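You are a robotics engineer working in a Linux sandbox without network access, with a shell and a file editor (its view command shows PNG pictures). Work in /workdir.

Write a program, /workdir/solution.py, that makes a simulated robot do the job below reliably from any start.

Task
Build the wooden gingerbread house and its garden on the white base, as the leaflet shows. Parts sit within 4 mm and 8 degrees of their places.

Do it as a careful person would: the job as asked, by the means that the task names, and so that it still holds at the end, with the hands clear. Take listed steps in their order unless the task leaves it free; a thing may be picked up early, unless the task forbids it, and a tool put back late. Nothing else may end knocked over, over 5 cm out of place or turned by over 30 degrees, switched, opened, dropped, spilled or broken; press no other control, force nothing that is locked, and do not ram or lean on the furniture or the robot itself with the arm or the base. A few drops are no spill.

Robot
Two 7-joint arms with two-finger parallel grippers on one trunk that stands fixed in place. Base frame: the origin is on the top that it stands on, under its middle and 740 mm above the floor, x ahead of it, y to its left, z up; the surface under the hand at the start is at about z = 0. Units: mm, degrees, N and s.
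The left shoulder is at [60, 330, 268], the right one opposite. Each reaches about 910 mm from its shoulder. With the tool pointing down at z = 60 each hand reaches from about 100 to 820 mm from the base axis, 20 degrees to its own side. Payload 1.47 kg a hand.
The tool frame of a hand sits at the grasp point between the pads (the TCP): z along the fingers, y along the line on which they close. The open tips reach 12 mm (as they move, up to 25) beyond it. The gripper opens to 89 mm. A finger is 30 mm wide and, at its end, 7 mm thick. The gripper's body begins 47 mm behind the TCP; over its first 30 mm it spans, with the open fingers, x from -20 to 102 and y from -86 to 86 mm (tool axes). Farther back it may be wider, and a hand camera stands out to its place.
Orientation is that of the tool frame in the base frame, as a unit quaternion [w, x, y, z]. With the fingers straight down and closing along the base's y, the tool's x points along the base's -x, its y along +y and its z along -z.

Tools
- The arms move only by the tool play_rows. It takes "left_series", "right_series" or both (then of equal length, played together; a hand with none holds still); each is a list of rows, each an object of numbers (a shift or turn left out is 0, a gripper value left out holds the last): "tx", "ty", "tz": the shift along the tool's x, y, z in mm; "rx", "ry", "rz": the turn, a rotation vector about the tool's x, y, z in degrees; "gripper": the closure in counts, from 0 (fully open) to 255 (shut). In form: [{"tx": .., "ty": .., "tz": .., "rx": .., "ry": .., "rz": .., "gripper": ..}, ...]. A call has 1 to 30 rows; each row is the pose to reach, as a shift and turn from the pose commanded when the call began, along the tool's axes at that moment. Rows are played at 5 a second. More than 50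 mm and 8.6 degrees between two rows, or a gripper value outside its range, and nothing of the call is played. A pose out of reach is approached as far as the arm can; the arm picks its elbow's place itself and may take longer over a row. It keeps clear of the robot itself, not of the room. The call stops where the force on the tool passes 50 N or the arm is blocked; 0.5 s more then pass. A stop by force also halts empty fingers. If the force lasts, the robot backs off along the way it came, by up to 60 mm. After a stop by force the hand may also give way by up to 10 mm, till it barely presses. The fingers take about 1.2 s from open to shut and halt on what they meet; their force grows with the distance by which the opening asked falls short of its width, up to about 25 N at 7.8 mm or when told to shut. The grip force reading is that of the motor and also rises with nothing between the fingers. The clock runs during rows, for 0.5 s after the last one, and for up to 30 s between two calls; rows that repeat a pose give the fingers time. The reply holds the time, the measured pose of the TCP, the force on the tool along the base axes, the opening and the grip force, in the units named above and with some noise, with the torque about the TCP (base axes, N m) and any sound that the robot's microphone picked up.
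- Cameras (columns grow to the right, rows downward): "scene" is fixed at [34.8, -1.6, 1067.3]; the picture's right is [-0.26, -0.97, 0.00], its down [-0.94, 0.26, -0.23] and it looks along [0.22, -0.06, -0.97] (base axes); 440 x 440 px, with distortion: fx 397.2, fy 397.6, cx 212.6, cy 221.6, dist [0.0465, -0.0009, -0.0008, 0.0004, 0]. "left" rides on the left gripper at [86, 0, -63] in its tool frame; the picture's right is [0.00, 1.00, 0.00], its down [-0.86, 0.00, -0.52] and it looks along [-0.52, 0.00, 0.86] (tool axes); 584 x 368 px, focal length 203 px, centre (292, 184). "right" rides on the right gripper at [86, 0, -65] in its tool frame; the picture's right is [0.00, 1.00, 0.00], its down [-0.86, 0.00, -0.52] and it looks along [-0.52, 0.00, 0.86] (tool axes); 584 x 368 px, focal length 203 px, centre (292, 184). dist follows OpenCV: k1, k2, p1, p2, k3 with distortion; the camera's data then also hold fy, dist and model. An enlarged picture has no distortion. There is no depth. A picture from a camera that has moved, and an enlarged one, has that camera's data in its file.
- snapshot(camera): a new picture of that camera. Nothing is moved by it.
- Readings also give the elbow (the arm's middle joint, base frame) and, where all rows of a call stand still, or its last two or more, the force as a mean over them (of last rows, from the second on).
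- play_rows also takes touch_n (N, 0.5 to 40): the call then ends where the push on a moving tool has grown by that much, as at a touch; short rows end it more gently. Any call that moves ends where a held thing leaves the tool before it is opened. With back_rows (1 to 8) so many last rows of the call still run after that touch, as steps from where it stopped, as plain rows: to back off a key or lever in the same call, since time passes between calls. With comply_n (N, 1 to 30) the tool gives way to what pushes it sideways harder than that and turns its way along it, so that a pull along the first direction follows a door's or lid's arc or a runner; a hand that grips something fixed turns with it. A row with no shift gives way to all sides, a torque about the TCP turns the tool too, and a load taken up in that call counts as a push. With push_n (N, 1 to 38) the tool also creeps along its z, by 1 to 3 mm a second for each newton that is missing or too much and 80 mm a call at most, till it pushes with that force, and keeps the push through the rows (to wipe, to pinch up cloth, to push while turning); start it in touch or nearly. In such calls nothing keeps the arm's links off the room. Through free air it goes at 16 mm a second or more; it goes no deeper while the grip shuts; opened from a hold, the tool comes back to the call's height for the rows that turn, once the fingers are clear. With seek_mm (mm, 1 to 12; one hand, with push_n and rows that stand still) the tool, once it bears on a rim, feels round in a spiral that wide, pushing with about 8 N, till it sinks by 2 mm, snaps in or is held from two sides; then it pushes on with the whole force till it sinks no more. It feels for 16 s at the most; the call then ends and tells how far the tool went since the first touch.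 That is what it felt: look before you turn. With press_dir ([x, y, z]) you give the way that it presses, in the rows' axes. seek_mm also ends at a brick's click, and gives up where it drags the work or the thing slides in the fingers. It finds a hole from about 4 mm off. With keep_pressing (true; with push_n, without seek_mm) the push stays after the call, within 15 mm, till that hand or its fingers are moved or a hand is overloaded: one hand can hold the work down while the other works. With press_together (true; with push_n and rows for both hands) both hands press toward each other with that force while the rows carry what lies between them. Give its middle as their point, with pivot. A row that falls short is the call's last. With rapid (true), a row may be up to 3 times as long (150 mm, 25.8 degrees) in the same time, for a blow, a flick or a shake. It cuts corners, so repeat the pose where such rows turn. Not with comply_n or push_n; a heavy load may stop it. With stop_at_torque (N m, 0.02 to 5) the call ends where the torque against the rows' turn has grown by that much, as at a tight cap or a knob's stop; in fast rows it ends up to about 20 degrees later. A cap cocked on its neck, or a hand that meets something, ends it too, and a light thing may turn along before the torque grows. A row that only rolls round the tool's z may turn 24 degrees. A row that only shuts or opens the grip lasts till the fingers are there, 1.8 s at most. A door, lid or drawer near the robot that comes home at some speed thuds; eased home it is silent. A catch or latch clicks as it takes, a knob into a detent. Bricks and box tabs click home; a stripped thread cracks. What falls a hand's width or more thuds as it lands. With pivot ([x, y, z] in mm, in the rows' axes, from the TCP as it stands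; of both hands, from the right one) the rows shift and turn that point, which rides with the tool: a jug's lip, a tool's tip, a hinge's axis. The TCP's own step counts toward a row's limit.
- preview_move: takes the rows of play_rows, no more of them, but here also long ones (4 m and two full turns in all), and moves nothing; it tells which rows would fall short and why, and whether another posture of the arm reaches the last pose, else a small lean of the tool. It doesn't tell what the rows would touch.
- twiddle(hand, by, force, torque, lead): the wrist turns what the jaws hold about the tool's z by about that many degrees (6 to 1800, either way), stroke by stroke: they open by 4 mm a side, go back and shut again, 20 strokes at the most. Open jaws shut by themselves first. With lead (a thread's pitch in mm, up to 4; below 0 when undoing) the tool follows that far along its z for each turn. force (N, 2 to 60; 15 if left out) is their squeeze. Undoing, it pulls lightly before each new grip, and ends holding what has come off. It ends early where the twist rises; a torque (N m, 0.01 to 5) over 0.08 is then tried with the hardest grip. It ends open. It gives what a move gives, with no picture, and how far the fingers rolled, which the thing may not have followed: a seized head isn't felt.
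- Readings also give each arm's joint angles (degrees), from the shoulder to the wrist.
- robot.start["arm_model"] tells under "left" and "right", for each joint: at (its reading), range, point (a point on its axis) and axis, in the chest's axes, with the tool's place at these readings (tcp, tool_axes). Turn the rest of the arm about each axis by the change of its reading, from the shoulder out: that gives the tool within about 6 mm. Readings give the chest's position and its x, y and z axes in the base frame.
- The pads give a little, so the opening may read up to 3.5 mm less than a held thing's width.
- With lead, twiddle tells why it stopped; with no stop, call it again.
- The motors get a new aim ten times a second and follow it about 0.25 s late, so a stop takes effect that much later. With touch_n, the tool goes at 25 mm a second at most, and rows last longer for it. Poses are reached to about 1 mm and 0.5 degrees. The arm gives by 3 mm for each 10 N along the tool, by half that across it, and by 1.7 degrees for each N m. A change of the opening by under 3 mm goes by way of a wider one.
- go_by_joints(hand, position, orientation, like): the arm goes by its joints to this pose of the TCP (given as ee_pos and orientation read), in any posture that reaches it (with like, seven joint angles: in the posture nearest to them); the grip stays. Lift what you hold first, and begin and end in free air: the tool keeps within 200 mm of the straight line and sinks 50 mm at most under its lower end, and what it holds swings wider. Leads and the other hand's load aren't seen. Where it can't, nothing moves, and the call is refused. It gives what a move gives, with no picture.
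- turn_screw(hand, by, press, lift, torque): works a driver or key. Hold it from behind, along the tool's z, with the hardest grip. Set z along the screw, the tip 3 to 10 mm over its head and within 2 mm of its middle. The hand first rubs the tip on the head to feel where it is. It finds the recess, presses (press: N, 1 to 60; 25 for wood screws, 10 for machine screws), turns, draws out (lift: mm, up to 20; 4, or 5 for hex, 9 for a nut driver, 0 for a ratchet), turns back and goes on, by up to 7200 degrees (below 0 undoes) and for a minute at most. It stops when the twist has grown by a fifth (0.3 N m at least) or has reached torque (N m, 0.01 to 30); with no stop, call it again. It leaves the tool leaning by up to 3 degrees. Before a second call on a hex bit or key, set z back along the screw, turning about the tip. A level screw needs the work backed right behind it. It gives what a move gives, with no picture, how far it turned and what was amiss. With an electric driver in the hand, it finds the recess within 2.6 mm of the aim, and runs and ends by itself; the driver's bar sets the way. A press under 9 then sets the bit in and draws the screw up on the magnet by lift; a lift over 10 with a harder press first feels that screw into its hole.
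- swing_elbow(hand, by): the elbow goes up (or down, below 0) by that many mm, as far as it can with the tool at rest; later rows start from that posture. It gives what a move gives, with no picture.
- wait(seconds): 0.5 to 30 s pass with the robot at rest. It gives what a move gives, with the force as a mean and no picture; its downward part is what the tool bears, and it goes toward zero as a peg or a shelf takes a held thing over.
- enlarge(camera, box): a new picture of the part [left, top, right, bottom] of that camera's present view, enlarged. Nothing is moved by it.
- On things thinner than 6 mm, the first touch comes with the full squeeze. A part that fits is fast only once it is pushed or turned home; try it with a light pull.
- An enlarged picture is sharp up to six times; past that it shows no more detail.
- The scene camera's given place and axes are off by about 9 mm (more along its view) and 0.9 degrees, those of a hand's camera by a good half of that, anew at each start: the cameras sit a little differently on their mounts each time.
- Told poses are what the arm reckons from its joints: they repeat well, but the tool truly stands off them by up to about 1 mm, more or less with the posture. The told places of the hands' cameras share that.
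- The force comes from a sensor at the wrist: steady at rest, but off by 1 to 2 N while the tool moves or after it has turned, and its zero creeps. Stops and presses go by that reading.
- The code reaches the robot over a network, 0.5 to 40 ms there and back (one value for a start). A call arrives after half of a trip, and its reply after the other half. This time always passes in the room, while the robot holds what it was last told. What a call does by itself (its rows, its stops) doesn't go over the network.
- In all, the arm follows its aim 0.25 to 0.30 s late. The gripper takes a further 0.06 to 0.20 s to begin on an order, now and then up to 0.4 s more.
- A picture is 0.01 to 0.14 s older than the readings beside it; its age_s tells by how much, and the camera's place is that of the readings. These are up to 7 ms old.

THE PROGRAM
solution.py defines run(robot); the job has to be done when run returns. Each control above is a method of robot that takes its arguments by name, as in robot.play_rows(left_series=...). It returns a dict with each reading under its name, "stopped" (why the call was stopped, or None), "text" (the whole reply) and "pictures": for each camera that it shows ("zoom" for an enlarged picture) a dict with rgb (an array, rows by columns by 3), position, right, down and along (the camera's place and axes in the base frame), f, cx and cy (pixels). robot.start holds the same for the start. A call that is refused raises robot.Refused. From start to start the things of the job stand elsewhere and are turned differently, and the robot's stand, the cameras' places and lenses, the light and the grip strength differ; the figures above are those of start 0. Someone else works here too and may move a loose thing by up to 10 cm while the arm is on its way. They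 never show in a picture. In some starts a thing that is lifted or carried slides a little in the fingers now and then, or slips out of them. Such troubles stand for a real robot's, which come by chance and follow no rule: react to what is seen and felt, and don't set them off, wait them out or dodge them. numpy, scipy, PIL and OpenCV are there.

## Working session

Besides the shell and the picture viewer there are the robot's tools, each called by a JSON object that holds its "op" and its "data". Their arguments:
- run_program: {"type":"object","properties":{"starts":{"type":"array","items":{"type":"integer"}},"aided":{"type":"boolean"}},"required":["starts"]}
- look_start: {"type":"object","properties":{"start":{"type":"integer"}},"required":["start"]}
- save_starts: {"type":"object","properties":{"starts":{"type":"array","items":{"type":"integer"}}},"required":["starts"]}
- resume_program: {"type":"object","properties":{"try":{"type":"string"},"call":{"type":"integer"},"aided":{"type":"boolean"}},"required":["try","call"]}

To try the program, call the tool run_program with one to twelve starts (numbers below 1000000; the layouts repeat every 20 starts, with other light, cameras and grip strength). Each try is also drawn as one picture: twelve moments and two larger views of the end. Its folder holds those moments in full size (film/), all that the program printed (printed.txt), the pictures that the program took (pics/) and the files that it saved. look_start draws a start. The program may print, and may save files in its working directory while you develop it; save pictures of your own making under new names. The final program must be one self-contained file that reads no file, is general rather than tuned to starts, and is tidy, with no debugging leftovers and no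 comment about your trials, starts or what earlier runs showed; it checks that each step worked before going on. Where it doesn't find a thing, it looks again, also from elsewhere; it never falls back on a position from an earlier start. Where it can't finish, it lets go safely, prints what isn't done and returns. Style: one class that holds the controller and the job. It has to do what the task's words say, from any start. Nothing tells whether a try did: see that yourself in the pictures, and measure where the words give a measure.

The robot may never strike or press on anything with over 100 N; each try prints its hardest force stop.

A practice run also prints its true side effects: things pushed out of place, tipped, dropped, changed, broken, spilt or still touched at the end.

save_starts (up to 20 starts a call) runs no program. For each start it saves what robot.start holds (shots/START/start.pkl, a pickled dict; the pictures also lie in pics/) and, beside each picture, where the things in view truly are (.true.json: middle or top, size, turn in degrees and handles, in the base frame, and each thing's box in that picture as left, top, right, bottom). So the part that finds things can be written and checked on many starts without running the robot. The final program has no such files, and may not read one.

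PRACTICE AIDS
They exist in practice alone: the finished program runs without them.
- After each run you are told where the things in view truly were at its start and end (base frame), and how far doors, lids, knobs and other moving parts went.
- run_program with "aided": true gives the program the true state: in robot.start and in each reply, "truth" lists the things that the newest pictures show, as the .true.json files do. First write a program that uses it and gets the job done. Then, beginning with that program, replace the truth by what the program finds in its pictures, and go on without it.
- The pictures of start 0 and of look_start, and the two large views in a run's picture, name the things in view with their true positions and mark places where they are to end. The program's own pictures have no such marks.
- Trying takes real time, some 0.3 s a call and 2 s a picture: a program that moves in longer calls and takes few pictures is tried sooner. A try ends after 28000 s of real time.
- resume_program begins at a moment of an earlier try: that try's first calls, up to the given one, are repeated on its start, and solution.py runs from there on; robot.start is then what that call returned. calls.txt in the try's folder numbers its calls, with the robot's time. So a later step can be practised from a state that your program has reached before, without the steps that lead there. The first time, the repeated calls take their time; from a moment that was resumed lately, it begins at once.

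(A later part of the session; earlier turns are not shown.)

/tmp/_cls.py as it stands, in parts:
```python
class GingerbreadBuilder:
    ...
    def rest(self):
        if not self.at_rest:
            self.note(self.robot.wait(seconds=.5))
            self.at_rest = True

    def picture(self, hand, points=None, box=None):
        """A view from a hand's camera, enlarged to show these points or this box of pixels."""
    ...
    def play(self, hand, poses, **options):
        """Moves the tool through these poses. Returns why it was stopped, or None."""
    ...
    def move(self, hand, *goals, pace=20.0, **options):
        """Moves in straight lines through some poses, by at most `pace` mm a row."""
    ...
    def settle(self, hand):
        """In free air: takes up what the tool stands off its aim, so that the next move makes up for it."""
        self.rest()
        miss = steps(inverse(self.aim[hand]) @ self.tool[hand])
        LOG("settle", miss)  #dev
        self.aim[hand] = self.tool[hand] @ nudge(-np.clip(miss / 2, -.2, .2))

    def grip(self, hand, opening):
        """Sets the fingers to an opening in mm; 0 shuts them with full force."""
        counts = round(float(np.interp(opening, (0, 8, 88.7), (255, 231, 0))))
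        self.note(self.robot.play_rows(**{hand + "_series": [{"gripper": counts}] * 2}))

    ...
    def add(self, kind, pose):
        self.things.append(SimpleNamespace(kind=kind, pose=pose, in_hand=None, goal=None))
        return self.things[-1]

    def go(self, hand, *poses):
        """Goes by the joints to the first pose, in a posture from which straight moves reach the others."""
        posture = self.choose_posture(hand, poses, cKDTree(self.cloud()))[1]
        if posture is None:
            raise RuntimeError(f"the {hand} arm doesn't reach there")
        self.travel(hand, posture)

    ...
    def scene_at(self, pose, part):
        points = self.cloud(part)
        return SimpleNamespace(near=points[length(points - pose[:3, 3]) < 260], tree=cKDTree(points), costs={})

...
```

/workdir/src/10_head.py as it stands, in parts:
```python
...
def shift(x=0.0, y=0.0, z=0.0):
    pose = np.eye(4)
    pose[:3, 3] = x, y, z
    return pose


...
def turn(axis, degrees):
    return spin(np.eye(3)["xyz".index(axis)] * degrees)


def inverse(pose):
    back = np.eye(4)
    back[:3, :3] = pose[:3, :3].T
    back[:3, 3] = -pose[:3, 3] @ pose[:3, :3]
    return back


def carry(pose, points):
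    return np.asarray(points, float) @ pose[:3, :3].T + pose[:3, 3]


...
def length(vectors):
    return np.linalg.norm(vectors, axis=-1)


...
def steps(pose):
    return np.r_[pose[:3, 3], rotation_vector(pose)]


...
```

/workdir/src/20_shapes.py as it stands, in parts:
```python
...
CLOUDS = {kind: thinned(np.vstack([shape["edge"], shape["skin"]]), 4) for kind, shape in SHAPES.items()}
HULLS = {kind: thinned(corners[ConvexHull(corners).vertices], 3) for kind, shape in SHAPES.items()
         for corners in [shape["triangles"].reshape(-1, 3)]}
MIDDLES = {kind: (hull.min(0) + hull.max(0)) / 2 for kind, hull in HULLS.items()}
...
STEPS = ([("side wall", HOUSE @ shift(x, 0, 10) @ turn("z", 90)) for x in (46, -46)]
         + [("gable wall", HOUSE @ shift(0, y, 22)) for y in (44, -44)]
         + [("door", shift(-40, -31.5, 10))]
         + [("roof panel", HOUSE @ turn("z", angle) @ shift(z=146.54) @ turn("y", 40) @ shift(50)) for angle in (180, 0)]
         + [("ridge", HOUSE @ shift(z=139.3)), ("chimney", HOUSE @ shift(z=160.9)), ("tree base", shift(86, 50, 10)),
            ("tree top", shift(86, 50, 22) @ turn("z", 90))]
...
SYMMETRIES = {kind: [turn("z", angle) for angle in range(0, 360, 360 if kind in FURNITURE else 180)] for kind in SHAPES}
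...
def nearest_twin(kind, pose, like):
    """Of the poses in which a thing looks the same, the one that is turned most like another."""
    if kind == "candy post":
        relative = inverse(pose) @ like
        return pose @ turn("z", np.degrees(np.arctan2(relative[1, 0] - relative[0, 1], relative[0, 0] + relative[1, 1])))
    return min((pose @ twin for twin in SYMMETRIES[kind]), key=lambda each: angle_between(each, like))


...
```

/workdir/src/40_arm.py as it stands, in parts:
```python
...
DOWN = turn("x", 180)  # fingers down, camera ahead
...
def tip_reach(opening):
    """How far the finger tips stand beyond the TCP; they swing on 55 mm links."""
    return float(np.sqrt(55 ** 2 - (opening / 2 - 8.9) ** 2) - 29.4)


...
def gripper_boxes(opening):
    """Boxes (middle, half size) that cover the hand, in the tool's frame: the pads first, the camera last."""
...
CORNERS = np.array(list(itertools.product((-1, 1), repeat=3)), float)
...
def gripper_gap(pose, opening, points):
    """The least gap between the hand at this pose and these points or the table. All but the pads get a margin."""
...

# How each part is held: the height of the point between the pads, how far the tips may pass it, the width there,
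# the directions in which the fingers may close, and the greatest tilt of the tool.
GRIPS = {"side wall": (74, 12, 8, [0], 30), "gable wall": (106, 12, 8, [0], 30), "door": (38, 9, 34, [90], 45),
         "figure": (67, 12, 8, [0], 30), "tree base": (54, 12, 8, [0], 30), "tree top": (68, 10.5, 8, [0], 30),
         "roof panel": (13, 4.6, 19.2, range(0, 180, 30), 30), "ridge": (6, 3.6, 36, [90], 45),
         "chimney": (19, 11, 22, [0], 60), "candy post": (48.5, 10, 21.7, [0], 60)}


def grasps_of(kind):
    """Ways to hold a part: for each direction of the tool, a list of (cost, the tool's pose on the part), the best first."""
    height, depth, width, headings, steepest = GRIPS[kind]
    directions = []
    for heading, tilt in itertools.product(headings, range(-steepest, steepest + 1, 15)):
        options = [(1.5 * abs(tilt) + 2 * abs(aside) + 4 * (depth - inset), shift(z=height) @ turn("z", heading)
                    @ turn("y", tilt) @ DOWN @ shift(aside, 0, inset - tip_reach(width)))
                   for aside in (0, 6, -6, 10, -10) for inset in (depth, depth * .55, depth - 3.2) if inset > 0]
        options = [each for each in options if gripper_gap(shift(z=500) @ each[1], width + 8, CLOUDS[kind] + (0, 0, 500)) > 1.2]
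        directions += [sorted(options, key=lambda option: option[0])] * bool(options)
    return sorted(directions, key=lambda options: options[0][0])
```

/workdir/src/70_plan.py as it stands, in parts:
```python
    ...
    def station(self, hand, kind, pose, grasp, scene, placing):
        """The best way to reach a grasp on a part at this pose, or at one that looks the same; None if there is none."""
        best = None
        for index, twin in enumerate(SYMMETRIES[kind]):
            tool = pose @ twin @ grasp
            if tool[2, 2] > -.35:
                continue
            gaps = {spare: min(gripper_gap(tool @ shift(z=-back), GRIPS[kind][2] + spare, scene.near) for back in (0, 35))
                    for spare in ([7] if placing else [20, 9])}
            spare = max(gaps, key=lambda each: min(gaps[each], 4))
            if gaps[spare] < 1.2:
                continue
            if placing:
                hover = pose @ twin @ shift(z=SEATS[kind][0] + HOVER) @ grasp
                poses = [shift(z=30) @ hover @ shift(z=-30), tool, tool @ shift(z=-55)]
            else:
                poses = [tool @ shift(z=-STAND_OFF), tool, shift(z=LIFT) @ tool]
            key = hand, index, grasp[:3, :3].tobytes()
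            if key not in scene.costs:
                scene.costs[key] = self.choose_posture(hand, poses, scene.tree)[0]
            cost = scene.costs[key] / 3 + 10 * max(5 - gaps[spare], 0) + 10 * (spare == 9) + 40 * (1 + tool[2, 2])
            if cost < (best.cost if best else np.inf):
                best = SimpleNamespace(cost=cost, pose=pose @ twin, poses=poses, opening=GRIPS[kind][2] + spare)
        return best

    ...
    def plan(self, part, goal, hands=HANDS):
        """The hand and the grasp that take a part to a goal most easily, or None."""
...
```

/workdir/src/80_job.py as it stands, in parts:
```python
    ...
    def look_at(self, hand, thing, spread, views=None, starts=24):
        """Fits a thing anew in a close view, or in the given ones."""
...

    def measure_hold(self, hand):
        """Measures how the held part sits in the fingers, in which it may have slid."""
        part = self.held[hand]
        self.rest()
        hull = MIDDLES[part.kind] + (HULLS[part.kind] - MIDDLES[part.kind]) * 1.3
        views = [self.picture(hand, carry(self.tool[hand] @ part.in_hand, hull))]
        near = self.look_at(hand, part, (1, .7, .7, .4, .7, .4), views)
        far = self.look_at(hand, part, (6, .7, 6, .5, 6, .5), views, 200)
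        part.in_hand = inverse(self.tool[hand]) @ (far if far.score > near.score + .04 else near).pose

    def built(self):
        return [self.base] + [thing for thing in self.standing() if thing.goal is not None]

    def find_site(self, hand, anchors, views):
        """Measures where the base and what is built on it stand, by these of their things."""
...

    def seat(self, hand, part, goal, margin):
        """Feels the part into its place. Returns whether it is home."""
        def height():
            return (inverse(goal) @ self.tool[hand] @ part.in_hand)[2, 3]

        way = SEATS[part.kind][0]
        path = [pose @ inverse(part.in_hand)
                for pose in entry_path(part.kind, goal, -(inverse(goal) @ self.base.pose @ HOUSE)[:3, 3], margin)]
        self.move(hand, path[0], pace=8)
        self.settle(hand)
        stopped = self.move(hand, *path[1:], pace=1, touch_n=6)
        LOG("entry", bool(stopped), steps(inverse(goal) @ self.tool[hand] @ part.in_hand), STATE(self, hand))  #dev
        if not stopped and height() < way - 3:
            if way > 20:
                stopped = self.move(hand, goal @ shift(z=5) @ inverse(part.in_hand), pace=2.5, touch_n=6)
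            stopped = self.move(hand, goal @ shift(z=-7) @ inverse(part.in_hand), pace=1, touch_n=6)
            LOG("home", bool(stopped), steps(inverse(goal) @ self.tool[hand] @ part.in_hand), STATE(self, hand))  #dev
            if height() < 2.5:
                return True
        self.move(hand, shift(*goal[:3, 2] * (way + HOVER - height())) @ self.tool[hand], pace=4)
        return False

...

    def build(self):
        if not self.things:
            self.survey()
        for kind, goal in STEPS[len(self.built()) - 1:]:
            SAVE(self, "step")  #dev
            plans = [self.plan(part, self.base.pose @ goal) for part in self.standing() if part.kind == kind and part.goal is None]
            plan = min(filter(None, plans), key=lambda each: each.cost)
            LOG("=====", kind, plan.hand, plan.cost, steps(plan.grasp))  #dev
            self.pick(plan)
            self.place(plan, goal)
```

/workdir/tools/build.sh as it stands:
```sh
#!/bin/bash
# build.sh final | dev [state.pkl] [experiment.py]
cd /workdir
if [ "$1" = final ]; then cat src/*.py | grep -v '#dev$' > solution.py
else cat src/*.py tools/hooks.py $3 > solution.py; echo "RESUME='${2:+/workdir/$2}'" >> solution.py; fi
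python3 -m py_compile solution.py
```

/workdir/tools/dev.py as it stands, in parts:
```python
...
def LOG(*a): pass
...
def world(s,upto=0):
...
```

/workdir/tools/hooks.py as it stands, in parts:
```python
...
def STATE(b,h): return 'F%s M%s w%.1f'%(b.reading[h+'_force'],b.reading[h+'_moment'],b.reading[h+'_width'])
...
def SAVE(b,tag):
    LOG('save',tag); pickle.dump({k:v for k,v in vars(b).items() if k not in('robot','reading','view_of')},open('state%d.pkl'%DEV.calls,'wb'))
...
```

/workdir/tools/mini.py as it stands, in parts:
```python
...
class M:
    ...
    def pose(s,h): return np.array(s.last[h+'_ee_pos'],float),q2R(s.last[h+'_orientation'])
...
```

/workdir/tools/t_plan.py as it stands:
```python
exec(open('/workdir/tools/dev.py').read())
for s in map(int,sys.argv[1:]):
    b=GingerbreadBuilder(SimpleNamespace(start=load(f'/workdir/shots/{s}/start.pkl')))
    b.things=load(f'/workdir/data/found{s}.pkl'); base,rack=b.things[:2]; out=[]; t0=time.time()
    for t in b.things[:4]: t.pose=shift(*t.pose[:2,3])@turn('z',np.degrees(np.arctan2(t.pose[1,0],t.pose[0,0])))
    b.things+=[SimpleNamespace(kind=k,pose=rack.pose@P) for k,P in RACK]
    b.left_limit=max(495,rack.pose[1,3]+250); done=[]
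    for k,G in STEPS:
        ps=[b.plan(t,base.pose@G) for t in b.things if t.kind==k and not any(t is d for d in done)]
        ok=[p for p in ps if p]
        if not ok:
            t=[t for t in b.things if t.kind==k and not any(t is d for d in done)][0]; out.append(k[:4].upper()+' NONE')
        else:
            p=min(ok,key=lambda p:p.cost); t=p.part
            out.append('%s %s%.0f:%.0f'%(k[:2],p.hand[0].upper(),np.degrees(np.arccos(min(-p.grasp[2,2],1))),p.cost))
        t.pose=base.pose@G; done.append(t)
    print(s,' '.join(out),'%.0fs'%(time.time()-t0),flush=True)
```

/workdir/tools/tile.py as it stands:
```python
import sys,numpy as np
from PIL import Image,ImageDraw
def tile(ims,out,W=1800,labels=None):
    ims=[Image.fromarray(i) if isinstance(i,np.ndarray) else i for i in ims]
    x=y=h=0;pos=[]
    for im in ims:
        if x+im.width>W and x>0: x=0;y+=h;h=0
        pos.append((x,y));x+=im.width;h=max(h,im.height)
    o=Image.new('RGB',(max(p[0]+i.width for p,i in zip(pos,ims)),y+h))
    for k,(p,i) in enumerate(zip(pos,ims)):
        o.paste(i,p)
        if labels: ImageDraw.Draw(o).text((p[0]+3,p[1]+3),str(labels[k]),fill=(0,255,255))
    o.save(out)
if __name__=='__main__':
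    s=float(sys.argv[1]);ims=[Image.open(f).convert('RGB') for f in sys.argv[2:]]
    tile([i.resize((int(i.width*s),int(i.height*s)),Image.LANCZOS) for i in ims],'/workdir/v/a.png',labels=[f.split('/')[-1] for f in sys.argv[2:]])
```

View /workdir/start0/pics/000_scene.png

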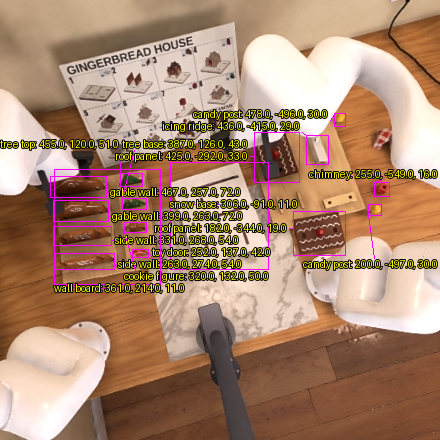

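View /workdir/runs/004_start0/leaflet.png

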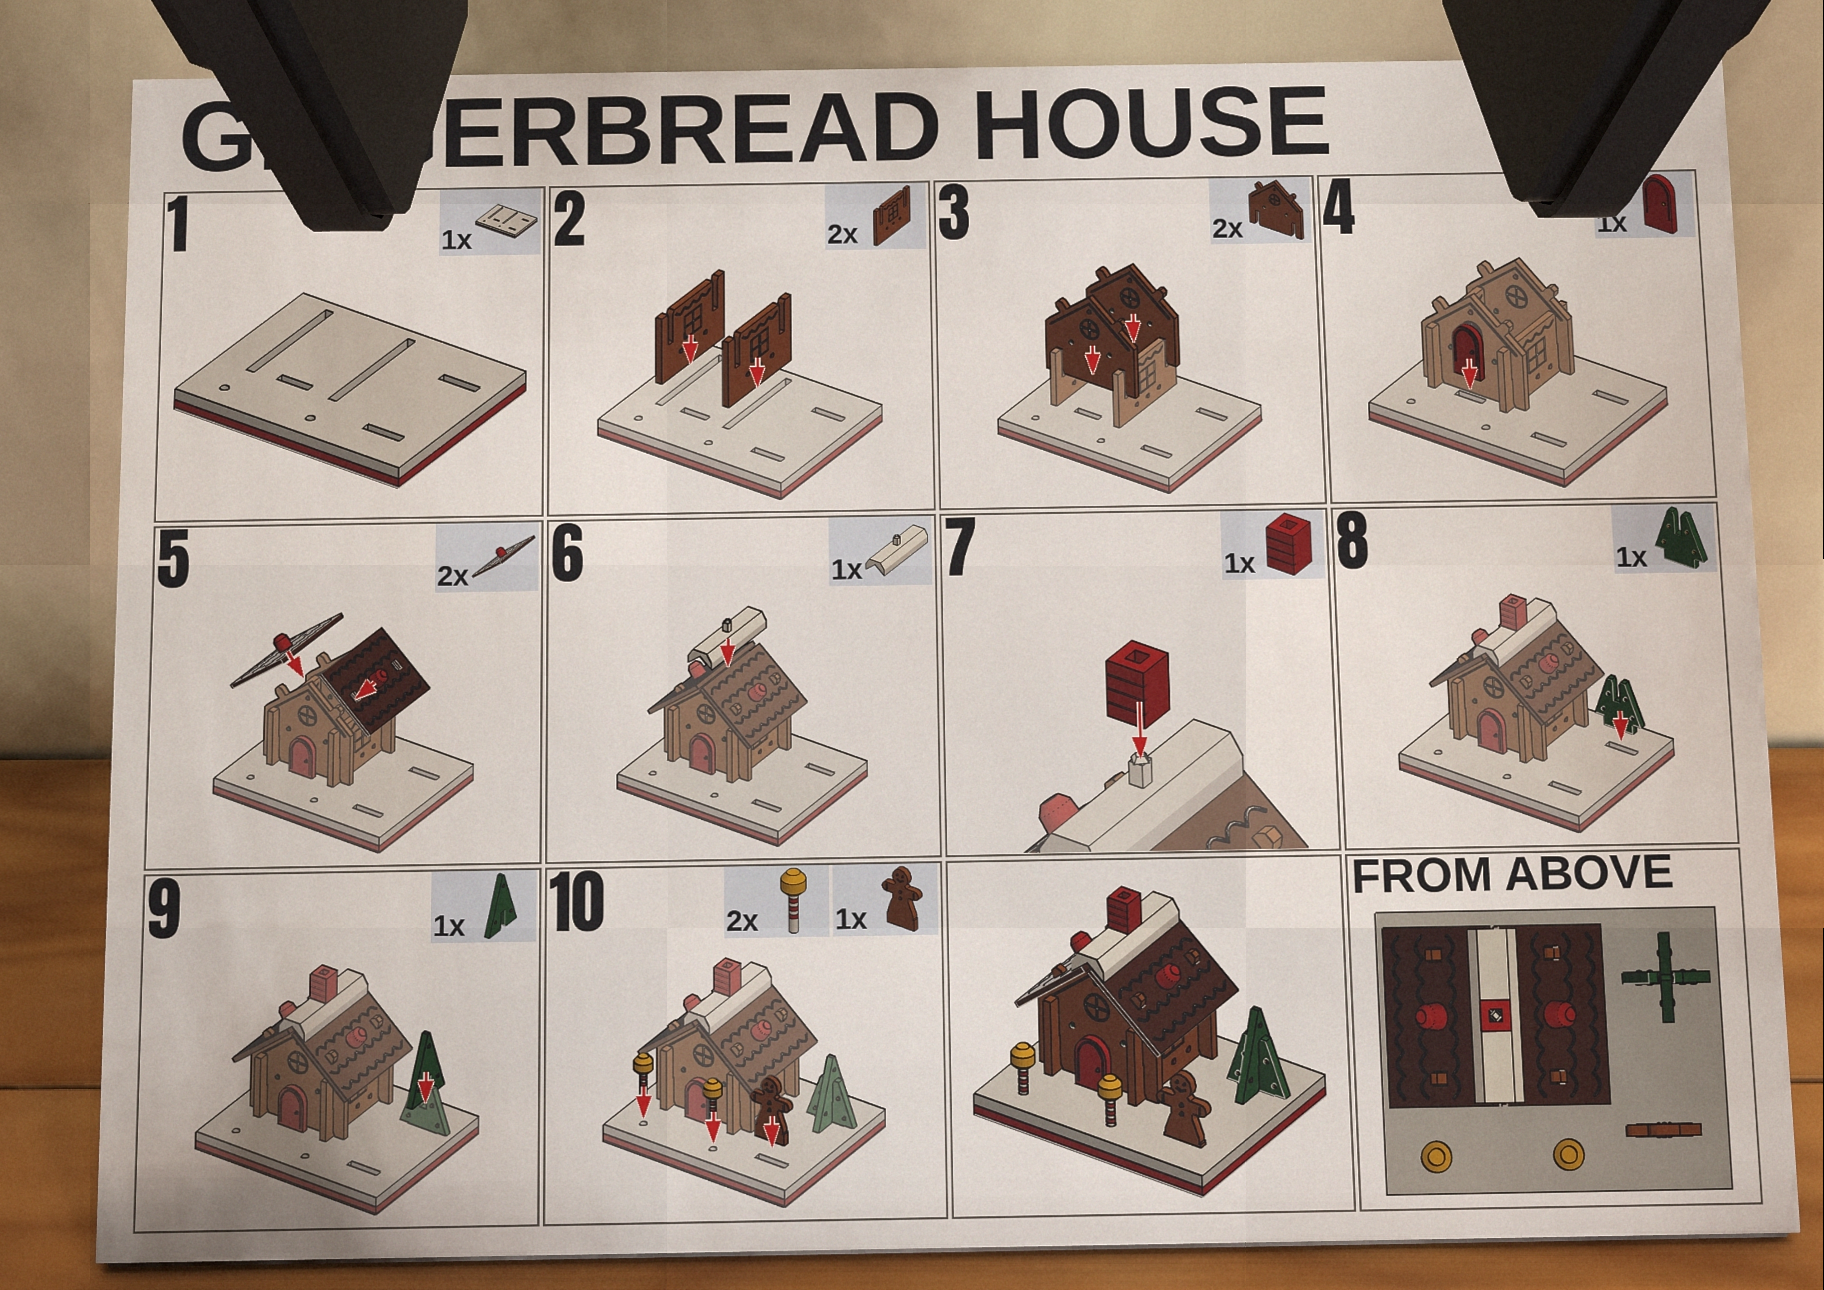

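```bash
cd /workdir; cat runs/018_start11/log.txt | cut -c1-170; ls runs; du -sh runs; df -h . | tail -1
```

```text
17 15s #1 cal base 0.79(0.79 0.98) n543 
20 18s #2 cal base 0.81(0.81 0.97) n533 
23 23s #3 cal base 0.80(0.80 0.98) n576 
26 27s #4 cal base 0.85(0.85 0.98) n532 
26 27s cal right 4 [-1.64 2.21 -9.73 -0.16 -0.15 -0.08 -3.35 2.21 -0.14 -0.05 -0.06 0.04] 2.18
44 43s #5 cal base 0.78(0.78 0.97) n562 
47 46s #6 cal base 0.79(0.79 0.97) n543 
50 50s #7 cal base 0.71(0.71 0.97) n530 
53 54s #8 cal base 0.71(0.71 0.96) n574 
53 54s cal left 4 [-5.56 -0.86 2.88 -0.16 -0.48 -0.15 -0.13 1.03 0.05 0.08 -0.14 -0.50] 1.72
53 54s roof panel 0.70 [283.72 -191.96 18.97]
53 54s roof panel 0.66 [423.58 -192.26 19.65]
53 54s ridge 0.51 [409.54 -333.81 10.86]
53 54s candy post 0.57 [189.20 -120.64 -0.73]
53 54s candy post 0.33 [204.31 -288.25 -0.41]
53 54s chimney 0.55 [486.24 -316.17 10.65]
53 54s save step
53 54s ===== side wall left 27.08 [0.00 0.00 87.38 180.00 0.00 0.00]
57 86s #9 look side wall 0.79(0.79 0.90) n190 [1.31 2.71 -0.48 0.16 -0.06 0.03]
60 88s #10 look side wall 0.81(0.81 0.92) n255 [-0.44 0.03 -0.41 -0.64 -0.02 -0.11]
61 89s settle [-0.28 -0.07 -0.10 -0.16 -0.06 0.09]
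64 95s grasp [0.22 0.11 -0.11 -0.01 -0.09 -0.02] F[0.2, 0.2, 0.2] M[-0.03, 0.06, 0.01] w8.2
68 99s #11 held side wall 0.70(0.70 0.80) n195 [0.17 -0.55 0.06 0.44 0.28 0.37]
68 99s #12 held side wall 0.67(0.67 0.80) n195 [0.98 -0.63 -0.77 0.43 0.88 0.29]
74 107s #13 held side wall 0.65(0.67 0.76) n198 [-0.07 -0.10 -0.21 0.29 -0.05 0.09]
74 107s #14 held side wall 0.64(0.66 0.76) n198 [-0.01 -0.11 -0.37 0.31 -0.02 0.09]
76 107s #15 site site 0.75(0.75 0.94) n960 [-0.37 -0.34 -0.58 -0.01 0.09 0.04]
76 107s save hover
78 110s settle [0.19 -0.39 0.37 0.02 0.34 -0.04]
79 115s entry False [0.33 0.29 6.16 0.43 -0.02 -0.06] F[0.0, 1.3, -0.3] M[0.07, -0.04, -0.01] w8.2
80 118s home True [0.17 0.59 -0.14 0.43 -0.25 -0.06] F[-0.4, 1.0, 0.5] M[0.05, -0.06, 0.01] w8.2
85 124s #16 site site 0.76(0.76 0.94) n444 [0.41 0.22 -0.11 0.01 -0.15 -0.03]
86 124s #17 look side wall 0.70(0.70 0.90) n297 [0.01 -0.36 0.04 0.21 -0.62 0.47]
86 124s placed side wall [0.81 -0.09 0.04 0.21 -0.62 0.47]
86 124s save step
86 124s ===== side wall left 58.06 [0.00 0.00 87.38 180.00 0.00 0.00]
90 129s #18 look side wall 0.75(0.75 0.92) n190 [1.62 2.79 -0.49 0.25 -0.06 0.15]
93 131s #19 look side wall 0.79(0.79 0.90) n255 [-0.63 -0.31 -0.63 -0.93 -0.08 -0.06]
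94 133s settle [-0.45 -0.28 -0.41 -0.01 0.02 0.04]
97 139s grasp [0.36 -0.01 0.46 0.27 -0.07 -0.02] F[0.1, -0.1, -0.1] M[0.01, 0.05, -0.01] w8.2
101 142s #20 held side wall 0.64(0.64 0.82) n194 [0.12 -0.10 -0.12 0.07 -0.14 -0.06]
101 142s #21 held side wall 0.69(0.69 0.85) n198 [1.76 -0.97 -1.60 0.91 0.87 0.34]
107 149s #22 held side wall 0.53(0.56 0.74) n205 [-0.04 -0.15 0.10 0.10 0.11 0.07]
107 149s #23 held side wall 0.63(0.66 0.75) n200 [-1.54 0.05 1.43 0.22 -0.68 0.28]
109 149s #24 site site 0.81(0.81 0.95) n690 [-0.44 -0.80 0.73 0.04 0.32 -0.05]
109 149s save hover
111 152s settle [0.41 -0.04 -0.21 0.16 0.42 -0.07]
112 157s entry False [-0.02 0.69 6.52 -0.07 -0.04 -0.03] F[1.9, 2.3, 1.3] M[0.26, -0.07, -0.02] w8.2
113 160s home True [-0.23 0.52 -1.17 0.16 -0.04 -0.14] F[0.1, 1.0, 0.3] M[0.07, 0.02, 0.0] w8.2
118 166s #25 site site 0.69(0.69 0.91) n768 [-0.13 0.07 -0.61 0.05 -0.22 0.05]
119 166s #26 look side wall 0.68(0.68 0.88) n273 [-0.26 -0.29 -0.61 0.27 -0.42 0.01]
119 166s placed side wall [0.27 0.05 -0.61 0.27 -0.42 0.01]
119 166s save step
119 166s ===== gable wall left 19.94 [0.00 0.00 119.38 180.00 0.00 0.00]
123 171s #27 look gable wall 0.74(0.74 0.94) n196 [1.46 2.92 -0.38 0.34 0.00 -0.09]
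126 173s #28 look gable wall 0.58(0.58 0.95) n272 [0.33 0.30 -0.04 0.15 0.02 -0.56]
127 174s settle [-0.22 0.28 -0.30 -0.10 0.09 -0.03]
130 180s grasp [0.35 0.36 0.06 -0.08 0.11 -0.27] F[1.6, 0.4, -0.1] M[-0.03, -0.19, 0.11] w8.2
134 184s #29 held gable wall 0.77(0.77 0.80) n216 [-0.05 0.08 0.27 -0.40 -0.05 -0.25]
134 184s #30 held gable wall 0.77(0.77 0.80) n216 [-0.22 -0.02 0.57 -0.45 -0.06 -0.18]
139 191s #31 held gable wall 0.62(0.62 0.80) n216 [-0.14 0.32 0.15 -0.16 -0.12 -0.09]
139 191s #32 held gable wall 0.68(0.70 0.77) n216 [-0.50 -0.17 1.01 -0.38 -0.04 -0.07]
141 191s #33 site site 0.69(0.69 0.87) n1575 [-0.05 0.85 0.40 -0.11 0.26 -0.23]
141 191s save hover
143 194s settle [0.02 -0.21 0.13 0.15 0.20 -0.13]
144 196s entry False [0.27 0.31 70.37 0.15 -0.20 0.13] F[-0.2, 0.0, -0.6] M[0.0, -0.02, 0.01] w8.2
146 205s home True [0.31 -0.32 -1.53 0.06 -0.12 0.13] F[-0.4, 0.0, 0.4] M[0.06, 0.02, 0.0] w8.2
151 211s #34 site site 0.68(0.68 0.81) n763 [-0.29 -0.09 -0.10 -0.06 -0.04 0.00]
152 211s #35 look gable wall 0.61(0.61 0.92) n208 [0.69 -0.16 -0.76 0.13 0.06 -0.04]
152 211s placed gable wall [0.58 0.08 -0.76 0.13 0.06 -0.04]
152 211s save step
152 211s ===== gable wall left 19.93 [0.00 0.00 119.38 180.00 0.00 0.00]
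156 216s #36 look gable wall 0.65(0.65 0.95) n276 [-1.68 -1.67 -0.39 -0.23 0.00 -0.14]
159 219s #37 look gable wall 0.61(0.61 0.99) n272 [-0.24 -0.30 -0.36 0.07 -0.02 0.04]
160 221s settle [-0.01 -0.23 -0.01 0.07 0.00 -0.09]
163 227s grasp [0.24 0.11 0.34 -0.00 -0.01 -0.04] F[0.2, 0.2, 0.1] M[-0.02, -0.01, 0.02] w8.2
167 230s #38 held gable wall 0.57(0.57 0.88) n216 [-0.16 -0.44 0.14 0.22 -0.01 0.28]
167 230s #39 held gable wall 0.64(0.64 0.88) n216 [-0.47 -0.45 0.81 0.27 0.10 0.39]
173 237s #40 held gable wall 0.64(0.64 0.80) n216 [0.03 0.62 0.11 -0.81 -0.18 -0.38]
173 237s #41 held gable wall 0.54(0.57 0.71) n216 [0.04 -0.07 0.15 0.04 -0.22 0.17]
175 237s #42 site site 0.69(0.69 0.86) n1900 [1.07 0.03 -0.68 0.17 -0.21 -0.13]
175 237s save hover
177 239s settle [-0.09 -0.35 0.10 -0.29 0.08 0.01]
178 241s entry False [-0.27 0.45 71.11 0.20 0.08 -0.01] F[-0.1, 0.3, -0.5] M[-0.04, -0.02, 0.0] w8.2
180 250s home True [-0.32 -0.02 -0.39 0.12 0.00 -0.01] F[-1.0, 0.5, 0.7] M[-0.01, -0.01, 0.04] w8.2
185 256s #43 site site 0.72(0.72 0.81) n964 [0.02 0.04 0.59 -0.27 0.05 0.12]
186 256s #44 look gable wall 0.59(0.59 0.92) n208 [-0.19 -0.20 -0.55 -0.24 0.17 -0.08]
186 256s placed gable wall [-0.51 -0.64 -0.55 -0.24 0.17 -0.08]
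186 256s save step
186 256s CRASH Traceback (most recent call last):
  File "solution.py", line 1222, in run
    try: globals().get('experiment',GingerbreadBuilder.build)(b)
         ~~~~~~~~~~~~~~~~~~~~~~~~~~~~~~~~~~~~~~~~~~~~~~~~~~~~^^^
  File "solution.py", line 1172, in build
    plan = min(filter(None, plans), key=lambda each: each.cost)
ValueError: min() iterable argument is empty

186 256s end, real 376 s
002_start0
003_start0
004_start0
005_start3
006_start3
007_start9
008_start14
008_start2
009_start0
009_start1
009_start3
009_start4
009_start5
009_start6
009_start7
009_start8
009_start9
010_start10
010_start11
010_start12
010_start13
010_start15
010_start16
010_start17
010_start18
010_start19
011_start11
011_start3
012_start11
013_start11
014_start11
015_start11
016_start11
017_start11
018_start11
018_start3
019_start3
020_start3
021_start3
788M	runs
/dev/vda        252G  2.3G   79G   3% /
```

```bash
cd /workdir; cat > /tmp/t.py <<'E'
exec(open('/workdir/tools/dev.py').read())
b=world(11,4); part=[t for t in b.things if t.kind=='door'][0]; G=b.base.pose@STEPS[4][1]
sc=b.scene_at(G,part)
def gaps(pose,opening,points):
    middles, halves = gripper_boxes(opening)
    local = carry(inverse(pose), points)
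    d=(abs(local[:, None] - middles) - halves).max(2); i=np.unravel_index(d.argmin(),d.shape); return d.min(),i[1],carry(inverse(G),points[i[0]])
for tilt in (-45,-30,-20,20,30,45):
  for h,aside,inset in ((38,12,5),(36,13,6),(40,10,4)):
    best=None
    for tw in SYMMETRIES['door']:
      for a in (aside,-aside):
        g=shift(z=h)@turn('z',90)@turn('y',tilt)@DOWN@shift(a,0,inset-tip_reach(34))
        r=gaps(G@tw@g,41,sc.near)
        if best is None or r[0]>best[0][0]: best=(r,a)
    print(tilt,h,inset,best)
E
python3 /tmp/t.py
```

```text
-45 38 5 ((np.float64(1.942629005667328), np.int64(0), array([29.14,  8.5 , 37.58])), -12)
-45 36 6 ((np.float64(0.795750191796941), np.int64(1), array([-23.57, -18.14,  12.  ])), -13)
-45 40 4 ((np.float64(1.3415300728589443), np.int64(0), array([20.73,  8.5 , 41.85])), -10)
-30 38 5 ((np.float64(-3.3311921155748863), np.int64(0), array([23.83, 16.5 , 52.2 ])), 12)
-30 36 6 ((np.float64(-3.3567204745770596), np.int64(9), array([-44.29,  -5.5 ,  84.81])), 13)
-30 40 4 ((np.float64(-1.4851519211638902), np.int64(16), array([  1.2 ,  16.5 , 135.53])), -10)
-20 38 5 ((np.float64(2.831079714336113), np.int64(0), array([18.05,  8.5 , 34.62])), -12)
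-20 36 6 ((np.float64(3.1220272179162407), np.int64(0), array([22.96,  8.5 , 30.55])), -13)
-20 40 4 ((np.float64(1.3703367531182096), np.int64(1), array([-28.87,   8.5 ,  38.14])), -10)
20 38 5 ((np.float64(2.8310797143361697), np.int64(1), array([18.05,  8.5 , 34.62])), 12)
20 36 6 ((np.float64(3.1220272179162407), np.int64(1), array([22.96,  8.5 , 30.55])), 13)
20 40 4 ((np.float64(1.3703367531181812), np.int64(0), array([-28.87,   8.5 ,  38.14])), 10)
30 38 5 ((np.float64(2.4575006454742265), np.int64(0), array([-20.65,   8.5 ,  36.19])), 12)
30 36 6 ((np.float64(2.4354525175618136), np.int64(1), array([29.44,  8.5 , 31.9 ])), 13)
30 40 4 ((np.float64(1.276416679591435), np.int64(1), array([27.59,  8.5 , 39.55])), 10)
45 38 5 ((np.float64(1.9426290056673565), np.int64(1), array([29.14,  8.5 , 37.58])), 12)
45 36 6 ((np.float64(0.7957501917969694), np.int64(0), array([-23.57, -18.14,  12.  ])), 13)
45 40 4 ((np.float64(1.3415300728589727), np.int64(1), array([20.73,  8.5 , 41.85])), 10)
```

```bash
cd /workdir; python3 - <<'E'
import re
s=open('src/40_arm.py').read()
i=s.index('# How each part is held')
s=s[:i]+'''# How each part is held: the height of the point between the pads, how far the tips may pass it, the width there,
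# the directions in which the fingers may close, and the tilts of the tool.
LEANS = range(-30, 31, 15)
GRIPS = {"side wall": (74, 12, 8, [0], LEANS), "gable wall": (106, 12, 8, [0], LEANS), "door": (37, 5.5, 34, [90], (20, 30, 40)),
         "figure": (67, 12, 8, [0], LEANS), "tree base": (54, 12, 8, [0], LEANS), "tree top": (68, 10.5, 8, [0], LEANS),
         "roof panel": (13, 4.6, 19.2, range(0, 180, 30), LEANS), "ridge": (6, 3.6, 36, [90], range(-45, 46, 15)),
         "chimney": (19, 11, 22, [0], range(-90, 91, 15)), "candy post": (48.5, 10, 21.7, [0], range(-75, 76, 15))}


def grasps_of(kind):
    """Ways to hold a part: for each direction of the tool, a list of (cost, the tool's pose on the part), the best first."""
    height, depth, width, headings, tilts = GRIPS[kind]
    directions = []
    for heading, tilt in itertools.product(headings, tilts):
        options = [(1.5 * abs(tilt) + 2 * abs(aside) + 4 * (depth - inset), shift(z=height) @ turn("z", heading)
                    @ turn("y", tilt) @ DOWN @ shift(aside, 0, inset - tip_reach(width)))
                   for aside in (0, 6, -6, 12, -12) for inset in (depth, depth * .55, depth * .25)]
        options = [each for each in options if gripper_gap(shift(z=500) @ each[1], width + 8, CLOUDS[kind] + (0, 0, 500)) > 1.2]
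        directions += [sorted(options, key=lambda option: option[0])] * bool(options)
    return sorted(directions, key=lambda options: options[0][0])


'''
open('src/40_arm.py','w').write(s)
open('src/45_seats.py','w').write('''# The length of each part's way home from where it may first touch.
WAYS = {"side wall": 12, "gable wall": 76, "door": 12, "figure": 12, "tree base": 12, "tree top": 54, "roof panel": 14,
        "ridge": 15, "chimney": 14.4, "candy post": 12}
HOVER, STAND_OFF, LIFT = 10, 75, 45
PECKS = np.array([(0, 0), (1, 0), (-1, 0), (0, 1), (0, -1), (1, 1), (-1, -1), (1, -1), (-1, 1)], float)


''')
s=open('src/70_plan.py').read().replace('SEATS[kind][0]','WAYS[kind]'); open('src/70_plan.py','w').write(s)
s=open('src/80_job.py').read()
a=s.index('    def measure_hold'); b=s.index('    def built')
s=s[:a]+'''    def measure_hold(self, hand, views=()):
        """Measures how the held part sits in the fingers, in which it may have slid. Returns the views."""
        part = self.held[hand]
        self.rest()
        hull = MIDDLES[part.kind] + (HULLS[part.kind] - MIDDLES[part.kind]) * 1.3
        views = [self.picture(hand, carry(self.tool[hand] @ part.in_hand, hull)), *views]
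        near = self.look_at(hand, part, (1, .7, .7, .4, .7, .4), views)
        far = self.look_at(hand, part, (6, .7, 6, .5, 6, .5), views, 200)
        part.in_hand = inverse(self.tool[hand]) @ (far if far.score > near.score + .04 else near).pose
        return views

'''+s[b:]
a=s.index('    def seat'); b=s.index('    def build')
s=s[:a]+'''    def lower(self, hand, goal):
        """Lowers the held part toward its goal for as long as it sinks. Returns where it stops, seen from the goal."""
        part = self.held[hand]
        way, place = WAYS[part.kind], (inverse(goal) @ self.tool[hand] @ part.in_hand)[:3, 3]
        while True:
            heights = [place[2]]
            while heights[-1] > -8:
                heights.append(heights[-1] - (3 if 6 < heights[-1] < way - 5 else 1))
            self.play(hand, [shift(*goal[:3, 2] * (height - place[2])) @ self.aim[hand] for height in heights[1:]], touch_n=5.5)
            place = (inverse(goal) @ self.tool[hand] @ part.in_hand)[:3, 3]
            LOG("lower", steps(inverse(goal) @ self.tool[hand] @ part.in_hand), STATE(self, hand))  #dev
            if not 1.5 < place[2] < min(heights[0] - 1, way - 1):
                return place

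    def seat(self, hand, goal, stride):
        """Feels for the part's seat round about a goal. Returns whether the part is home."""
        part = self.held[hand]
        way, deepest, tried = WAYS[part.kind], np.array([0, 0, np.inf]), []
        for _ in range(11):
            spots = [spot for spot in deepest[:2] + stride * PECKS if all(length(spot - each) > .6 * stride for each in tried)]
            if not spots:
                break
            tried.append(spots[0])
            above = goal @ shift(*spots[0], way + 3) @ inverse(part.in_hand)
            self.move(hand, above, pace=4)
            self.settle(hand)
            self.move(hand, above)
            place = self.lower(hand, goal)
            if place[2] < 2.5:
                return True
            deepest = place if place[2] < deepest[2] - .7 else deepest
            self.move(hand, shift(*goal[:3, 2] * (way + 3 - place[2])) @ self.tool[hand], pace=4)
        return False

    def line_up(self, hand, goal):
        """Measures the held part and its site in the same pictures."""
        part = self.held[hand]
        self.rest()
        pose, eye = self.tool[hand] @ part.in_hand, (self.tool[hand] @ self.mount[hand])[:3, 3]
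        foot = carry(pose, HULLS[part.kind][HULLS[part.kind][:, 2] < 2])
        close = self.picture(hand, foot[length(foot - eye).argmin()] - HOVER / 2 * pose[:3, 2] + 14 * CORNERS)
        views = self.measure_hold(hand, [close]) + [self.picture(hand, carry(self.base.pose, HULLS["base"]))]
        self.find_site(hand, [self.base] if WAYS[part.kind] == 12 else
                       [thing for thing in self.built() if thing.kind == "ridge" or part.kind != "chimney"], views)

    def place(self, plan, goal):
        hand, part = plan.hand, plan.part
        self.go(hand, *plan.place.poses)
        twin = inverse(self.base.pose) @ nearest_twin(part.kind, self.base.pose @ goal, plan.place.pose)
        for stride in (1.3, 2, 1.6):
            self.move(hand, self.base.pose @ twin @ shift(z=WAYS[part.kind] + HOVER) @ inverse(part.in_hand), pace=15)
            self.line_up(hand, twin)
            SAVE(self, "hover")  #dev
            if self.seat(hand, self.base.pose @ twin, stride):
                break
        else:
            raise RuntimeError(f"the {part.kind} doesn't go in")
        part.pose, part.goal, self.held[hand] = self.base.pose @ twin, goal, None
        self.grip(hand, plan.place.opening)
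        self.move(hand, self.aim[hand] @ shift(z=-55), pace=10)
        self.grip(hand, 60)
        views = [self.picture(hand, carry(self.base.pose, HULLS["base"]))]
        self.find_site(hand, [thing for thing in self.built() if thing is not part], views)
        seen = self.look_at(hand, part, (1.5, 1.5, 1.5, 1.5, 1.5, 1.5)).pose
        LOG("placed", part.kind, steps(inverse(self.base.pose @ twin) @ seen))  #dev

'''+s[b:]
open('src/80_job.py','w').write(s)
E
cat > /tmp/t.py <<'E'
exec(open('/workdir/tools/dev.py').read())
for s in map(int,sys.argv[1:]):
    b=world(s); out=[]; t0=time.time()
    for k,G in STEPS:
        c=[t for t in b.things if t.kind==k and t.goal is None]
        if not c: out.append(k[:4]+'?'); t=b.add(k,None); t.pose=b.base.pose@G; t.goal=G; continue
        ok=[p for p in [b.plan(t,b.base.pose@G) for t in c] if p]
        if not ok: t=c[0]; out.append(k[:6].upper()+' NONE')
        else:
            p=min(ok,key=lambda p:p.cost); t=p.part
            out.append('%s %s%.0f:%.0f'%(k[:2],p.hand[0].upper(),np.degrees(np.arccos(min(-p.grasp[2,2],1))),p.cost))
        t.pose=b.base.pose@G; t.goal=G
    print(s,' '.join(out),'%.0fs'%(time.time()-t0),flush=True)
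E
cp /tmp/t.py tools/t_plan.py; tools/par.sh tools/t_plan.py $(seq 0 19)
```

```text
0 si R0:16 si R0:67 ga L0:25 ga L0:28 do R20:113 ro R0:31 ro L15:65 ri R0:32 ch R0:18 tr R0:23 tr R0:40 ca R0:41 ca R15:46 fi R0:24 25s
2 si L0:37 si L15:138 ga L15:71 ga L0:40 DOOR NONE ro L0:53 ro L0:40 RIDGE NONE ch L0:27 tr L0:23 tr L0:49 CANDY  NONE ca L0:52 fi L0:20 59s
4 si L0:39 si L0:70 ga L0:28 ga L0:25 do R20:147 ro L30:121 ro R0:42 ri R0:29 ch L0:19 tr R0:21 tr R0:39 ca L15:48 ca L15:46 fi R0:21 23s
6 si R15:46 si L0:75 ga L0:45 ga L0:33 do R20:121 ro L0:46 ro L0:42 ri R0:30 ch R0:24 tr L0:30 tr L0:49 ca R0:40 ca R0:48 fi R0:28 21s
8 si R0:16 si R0:62 ga L0:24 ga R0:33 do R20:110 ro R0:30 ro L15:66 ri R0:35 ch R60:193 tr L0:22 tr L0:35 ca R15:43 ca R15:51 fi R0:35 24s
10 si R0:17 SIDE W NONE ga R0:36 ga L0:31 do L20:213 ROOF P NONE ro R0:31 ri R0:60 ch R30:157 tr R0:22 tr L0:37 ca L15:65 ca R0:57 fi R0:19 28s
12 si R0:19 si R0:66 ga L0:23 ga L0:36 do R20:119 ro R0:34 ro R0:55 ri R30:167 ch R0:22 tr L0:32 tr L0:36 ca L0:46 ca L15:57 fi L0:24 26s
14 si L0:18 si L0:99 ga L0:22 ga L0:22 do R20:167 ro R0:50 ro L0:38 ri R0:46 ch R0:18 tr L0:19 tr L0:57 ca L0:45 ca R0:51 fi L0:33 20s
16 si L0:54 si L0:65 ga L0:24 ga L0:26 do R20:122 ro L0:37 ro L0:53 ri R0:29 ch R30:150 tr L0:21 tr L0:35 ca R0:43 ca L0:73 fi R0:38 25s
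18 si L0:38 si L15:90 ga L0:32 ga L0:25 do R20:110 ro R0:32 ro L15:96 ri R0:37 ch R0:17 tr R15:106 tr R15:102 ca L15:56 ca R0:93 fi R0:24 46s
1 si R0:21 si R0:67 ga L0:24 ga R0:29 do R20:177 ro R30:109 ro R0:37 ri R30:130 ch R0:22 tr L0:20 tr L0:38 ca R0:69 ca R60:228 fi R0:24 78s
3 si L0:34 si L0:66 ga L0:47 ga L0:29 do R20:123 ro L0:42 ro L0:41 ri R0:36 ch R0:18 tr L0:25 tr L0:38 ca R0:44 ca R0:48 fi L0:25 22s
5 si L0:40 si L0:68 ga L0:25 ga L0:25 do R20:138 ro L15:107 ro L0:50 ri R0:47 ch R0:28 tr R0:20 tr L0:44 ca L15:51 ca L15:46 fi L0:20 24s
7 si R0:18 si R15:143 ga L0:37 ga L0:27 do R20:194 ro R30:149 ro L0:33 ri R0:32 ch R30:153 tr L0:31 tr L0:38 ca L30:103 ca R15:72 fi R0:21 51s
9 si L0:23 si L0:63 ga L0:23 ga L0:27 do R20:114 ro L0:37 ro L0:43 ri L0:31 ch R60:268 tr L0:26 tr L0:67 ca R15:43 ca R15:48 fi L0:22 26s
11 si L0:35 si L0:68 ga L0:24 ga L0:25 do R20:118 ro L0:40 ro L0:32 ri R0:36 ch R0:22 tr L0:29 tr L0:42 ca L0:45 ca L0:45 fi L0:29 21s
13 si R0:16 si R0:64 ga R0:23 ga R0:33 do R20:166 ro R0:30 ro L0:61 ri R0:31 ch R15:94 tr L0:20 tr L0:37 ca R15:43 ca R15:55 fi R0:36 28s
15 si R0:17 si R0:64 ga R0:27 ga L0:26 do R20:183 ro R30:115 ro R0:35 ri R0:35 ch R15:49 tr L0:24 tr L0:34 ca L15:70 ca L15:83 fi R0:22 51s
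17 si R0:17 si R0:63 ga L0:22 ga R0:25 DOOR NONE ro R30:113 ro R0:34 ri R0:33 ch R0:25 tr R0:22 tr R0:36 ca R0:71 ca R15:60 fi R0:21 30s
19 si R15:48 si L0:69 ga L0:28 ga L0:27 do R20:137 ro R30:106 ro R0:30 ri R0:31 ch R0:20 tr R0:19 tr R0:48 ca L15:45 ca R0:55 fi L0:24 20s
```

```bash
cd /workdir; tools/build.sh dev
```

```text
(no output)
```

{"op": "run_program", "data": {"starts": [11,3]}}

```text
start 11: the program ran to its end; ended at 413 s after 320 calls; force stops 0; side effects: none; picture: runs/022_start11/film.png
truly, at the start (base frame, mm): snow base middle [328.0, 39.0, 11.0], turned -91.0 degrees; side wall middle [330.0, 368.0, 54.0], turned -90.0 degrees; side wall middle [262.0, 367.0, 54.0], turned -90.0 degrees; gable wall middle [466.0, 369.0, 72.0], turned -90.0 degrees; gable wall middle [398.0, 368.0, 72.0], turned -90.0 degrees; roof panel middle [285.0, -192.0, 33.0], turned -90.0 degrees; roof panel middle [425.0, -192.0, 33.0], turned -90.0 degrees; icing ridge middle [411.0, -334.0, 29.0], turned -2.0 degrees; chimney middle [488.0, -314.0, 26.0], turned -173.0 degrees; toy door middle [263.0, 230.0, 42.0], turned -90.0 degrees; tree base middle [399.0, 231.0, 43.0], turned -90.0 degrees; tree top middle [467.0, 232.0, 51.0], turned -90.0 degrees; cookie figure middle [331.0, 231.0, 50.0], turned -90.0 degrees; candy post middle [207.0, -288.0, 30.0], turned -172.0 degrees; candy post middle [191.0, -121.0, 30.0], turned 19.0 degrees; gingerbread house leaflet middle [621.0, 16.0, 133.0], turned -89.0 degrees
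truly, at the end (base frame, mm): snow base middle [328.0, 39.0, 11.0], turned -91.0 degrees; side wall middle [355.0, 124.0, 54.0], turned 179.0 degrees; side wall middle [352.0, 32.0, 54.0], turned 179.0 degrees; gable wall middle [310.0, 79.0, 84.0], turned -92.0 degrees; gable wall middle [398.0, 77.0, 84.0], turned 88.0 degrees; roof panel middle [352.0, 31.0, 124.0], turned -91.0 degrees; roof panel middle [354.0, 125.0, 124.0], turned -91.0 degrees; icing ridge middle [353.0, 78.0, 158.0], turned -91.0 degrees; chimney middle [488.0, -314.0, 26.0], turned -173.0 degrees; toy door middle [297.0, 79.0, 42.0], turned -91.0 degrees; tree base middle [399.0, 231.0, 43.0], turned -90.0 degrees; tree top middle [467.0, 232.0, 51.0], turned -90.0 degrees; cookie figure middle [331.0, 231.0, 50.0], turned -90.0 degrees; candy post middle [207.0, -288.0, 30.0], turned -172.0 degrees; candy post middle [191.0, -121.0, 30.0], turned 19.0 degrees; gingerbread house leaflet middle [621.0, 16.0, 133.0], turned -89.0 degrees
^^^^^^^^^^^^^^^^^^^^^^^^^^^^^^^^^^^^^^^^^^^^^^^^^^^^^^^^^
  File "solution.py", line 1074, in find_site
    raise RuntimeError("the base isn't where it was")
RuntimeError: the base isn't where it was

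start 3: the program ran to its end; ended at 408 s after 318 calls; force stops 0; side effects: none; picture: runs/022_start3/film.png
truly, at the start (base frame, mm): snow base middle [333.0, 22.0, 11.0], turned -89.0 degrees; side wall middle [332.0, 370.0, 54.0], turned -89.0 degrees; side wall middle [264.0, 369.0, 54.0], turned -89.0 degrees; gable wall middle [468.0, 371.0, 72.0], turned -89.0 degrees; gable wall middle [400.0, 370.0, 72.0], turned -89.0 degrees; roof panel middle [156.0, -181.0, 13.0], turned 9.0 degrees; roof panel middle [425.0, -192.0, 33.0], turned -90.0 degrees; icing ridge middle [322.0, -369.0, 29.0], turned 9.0 degrees; chimney middle [425.0, -313.0, 26.0], turned 143.0 degrees; toy door middle [266.0, 232.0, 42.0], turned -89.0 degrees; tree base middle [402.0, 233.0, 43.0], turned -89.0 degrees; tree top middle [470.0, 234.0, 51.0], turned -89.0 degrees; cookie figure middle [334.0, 233.0, 50.0], turned -89.0 degrees; candy post middle [524.0, -240.0, 30.0], turned -24.0 degrees; candy post middle [465.0, -269.0, 40.0], turned -22.0 degrees; gingerbread house leaflet middle [630.0, 30.0, 133.0], turned -90.0 degrees
truly, at the end (base frame, mm): snow base middle [333.0, 22.0, 11.0], turned -89.0 degrees; side wall middle [357.0, 108.0, 54.0], turned -179.0 degrees; side wall middle [359.0, 16.0, 54.0], turned -179.0 degrees; gable wall middle [314.0, 61.0, 84.0], turned -89.0 degrees; gable wall middle [402.0, 63.0, 84.0], turned 91.0 degrees; roof panel middle [359.0, 15.0, 124.0], turned 91.0 degrees; roof panel middle [357.0, 109.0, 124.0], turned -89.0 degrees; icing ridge middle [359.0, 62.0, 158.0], turned 91.0 degrees; chimney middle [425.0, -313.0, 26.0], turned 143.0 degrees; toy door middle [301.0, 61.0, 42.0], turned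 -89.0 degrees; tree base middle [402.0, 233.0, 43.0], turned -89.0 degrees; tree top middle [470.0, 234.0, 51.0], turned -89.0 degrees; cookie figure middle [334.0, 233.0, 50.0], turned -89.0 degrees; candy post middle [524.0, -240.0, 30.0], turned -24.0 degrees; candy post middle [465.0, -269.0, 40.0], turned -22.0 degrees; gingerbread house leaflet middle [630.0, 30.0, 133.0], turned -90.0 degrees
^^^^^^^^^^^^^^^^^^^^^^^^^^^^^^^^^^^^^^^^^^^^^^^^^^^^^^^^^
  File "solution.py", line 1074, in find_site
    raise RuntimeError("the base isn't where it was")
RuntimeError: the base isn't where it was
```

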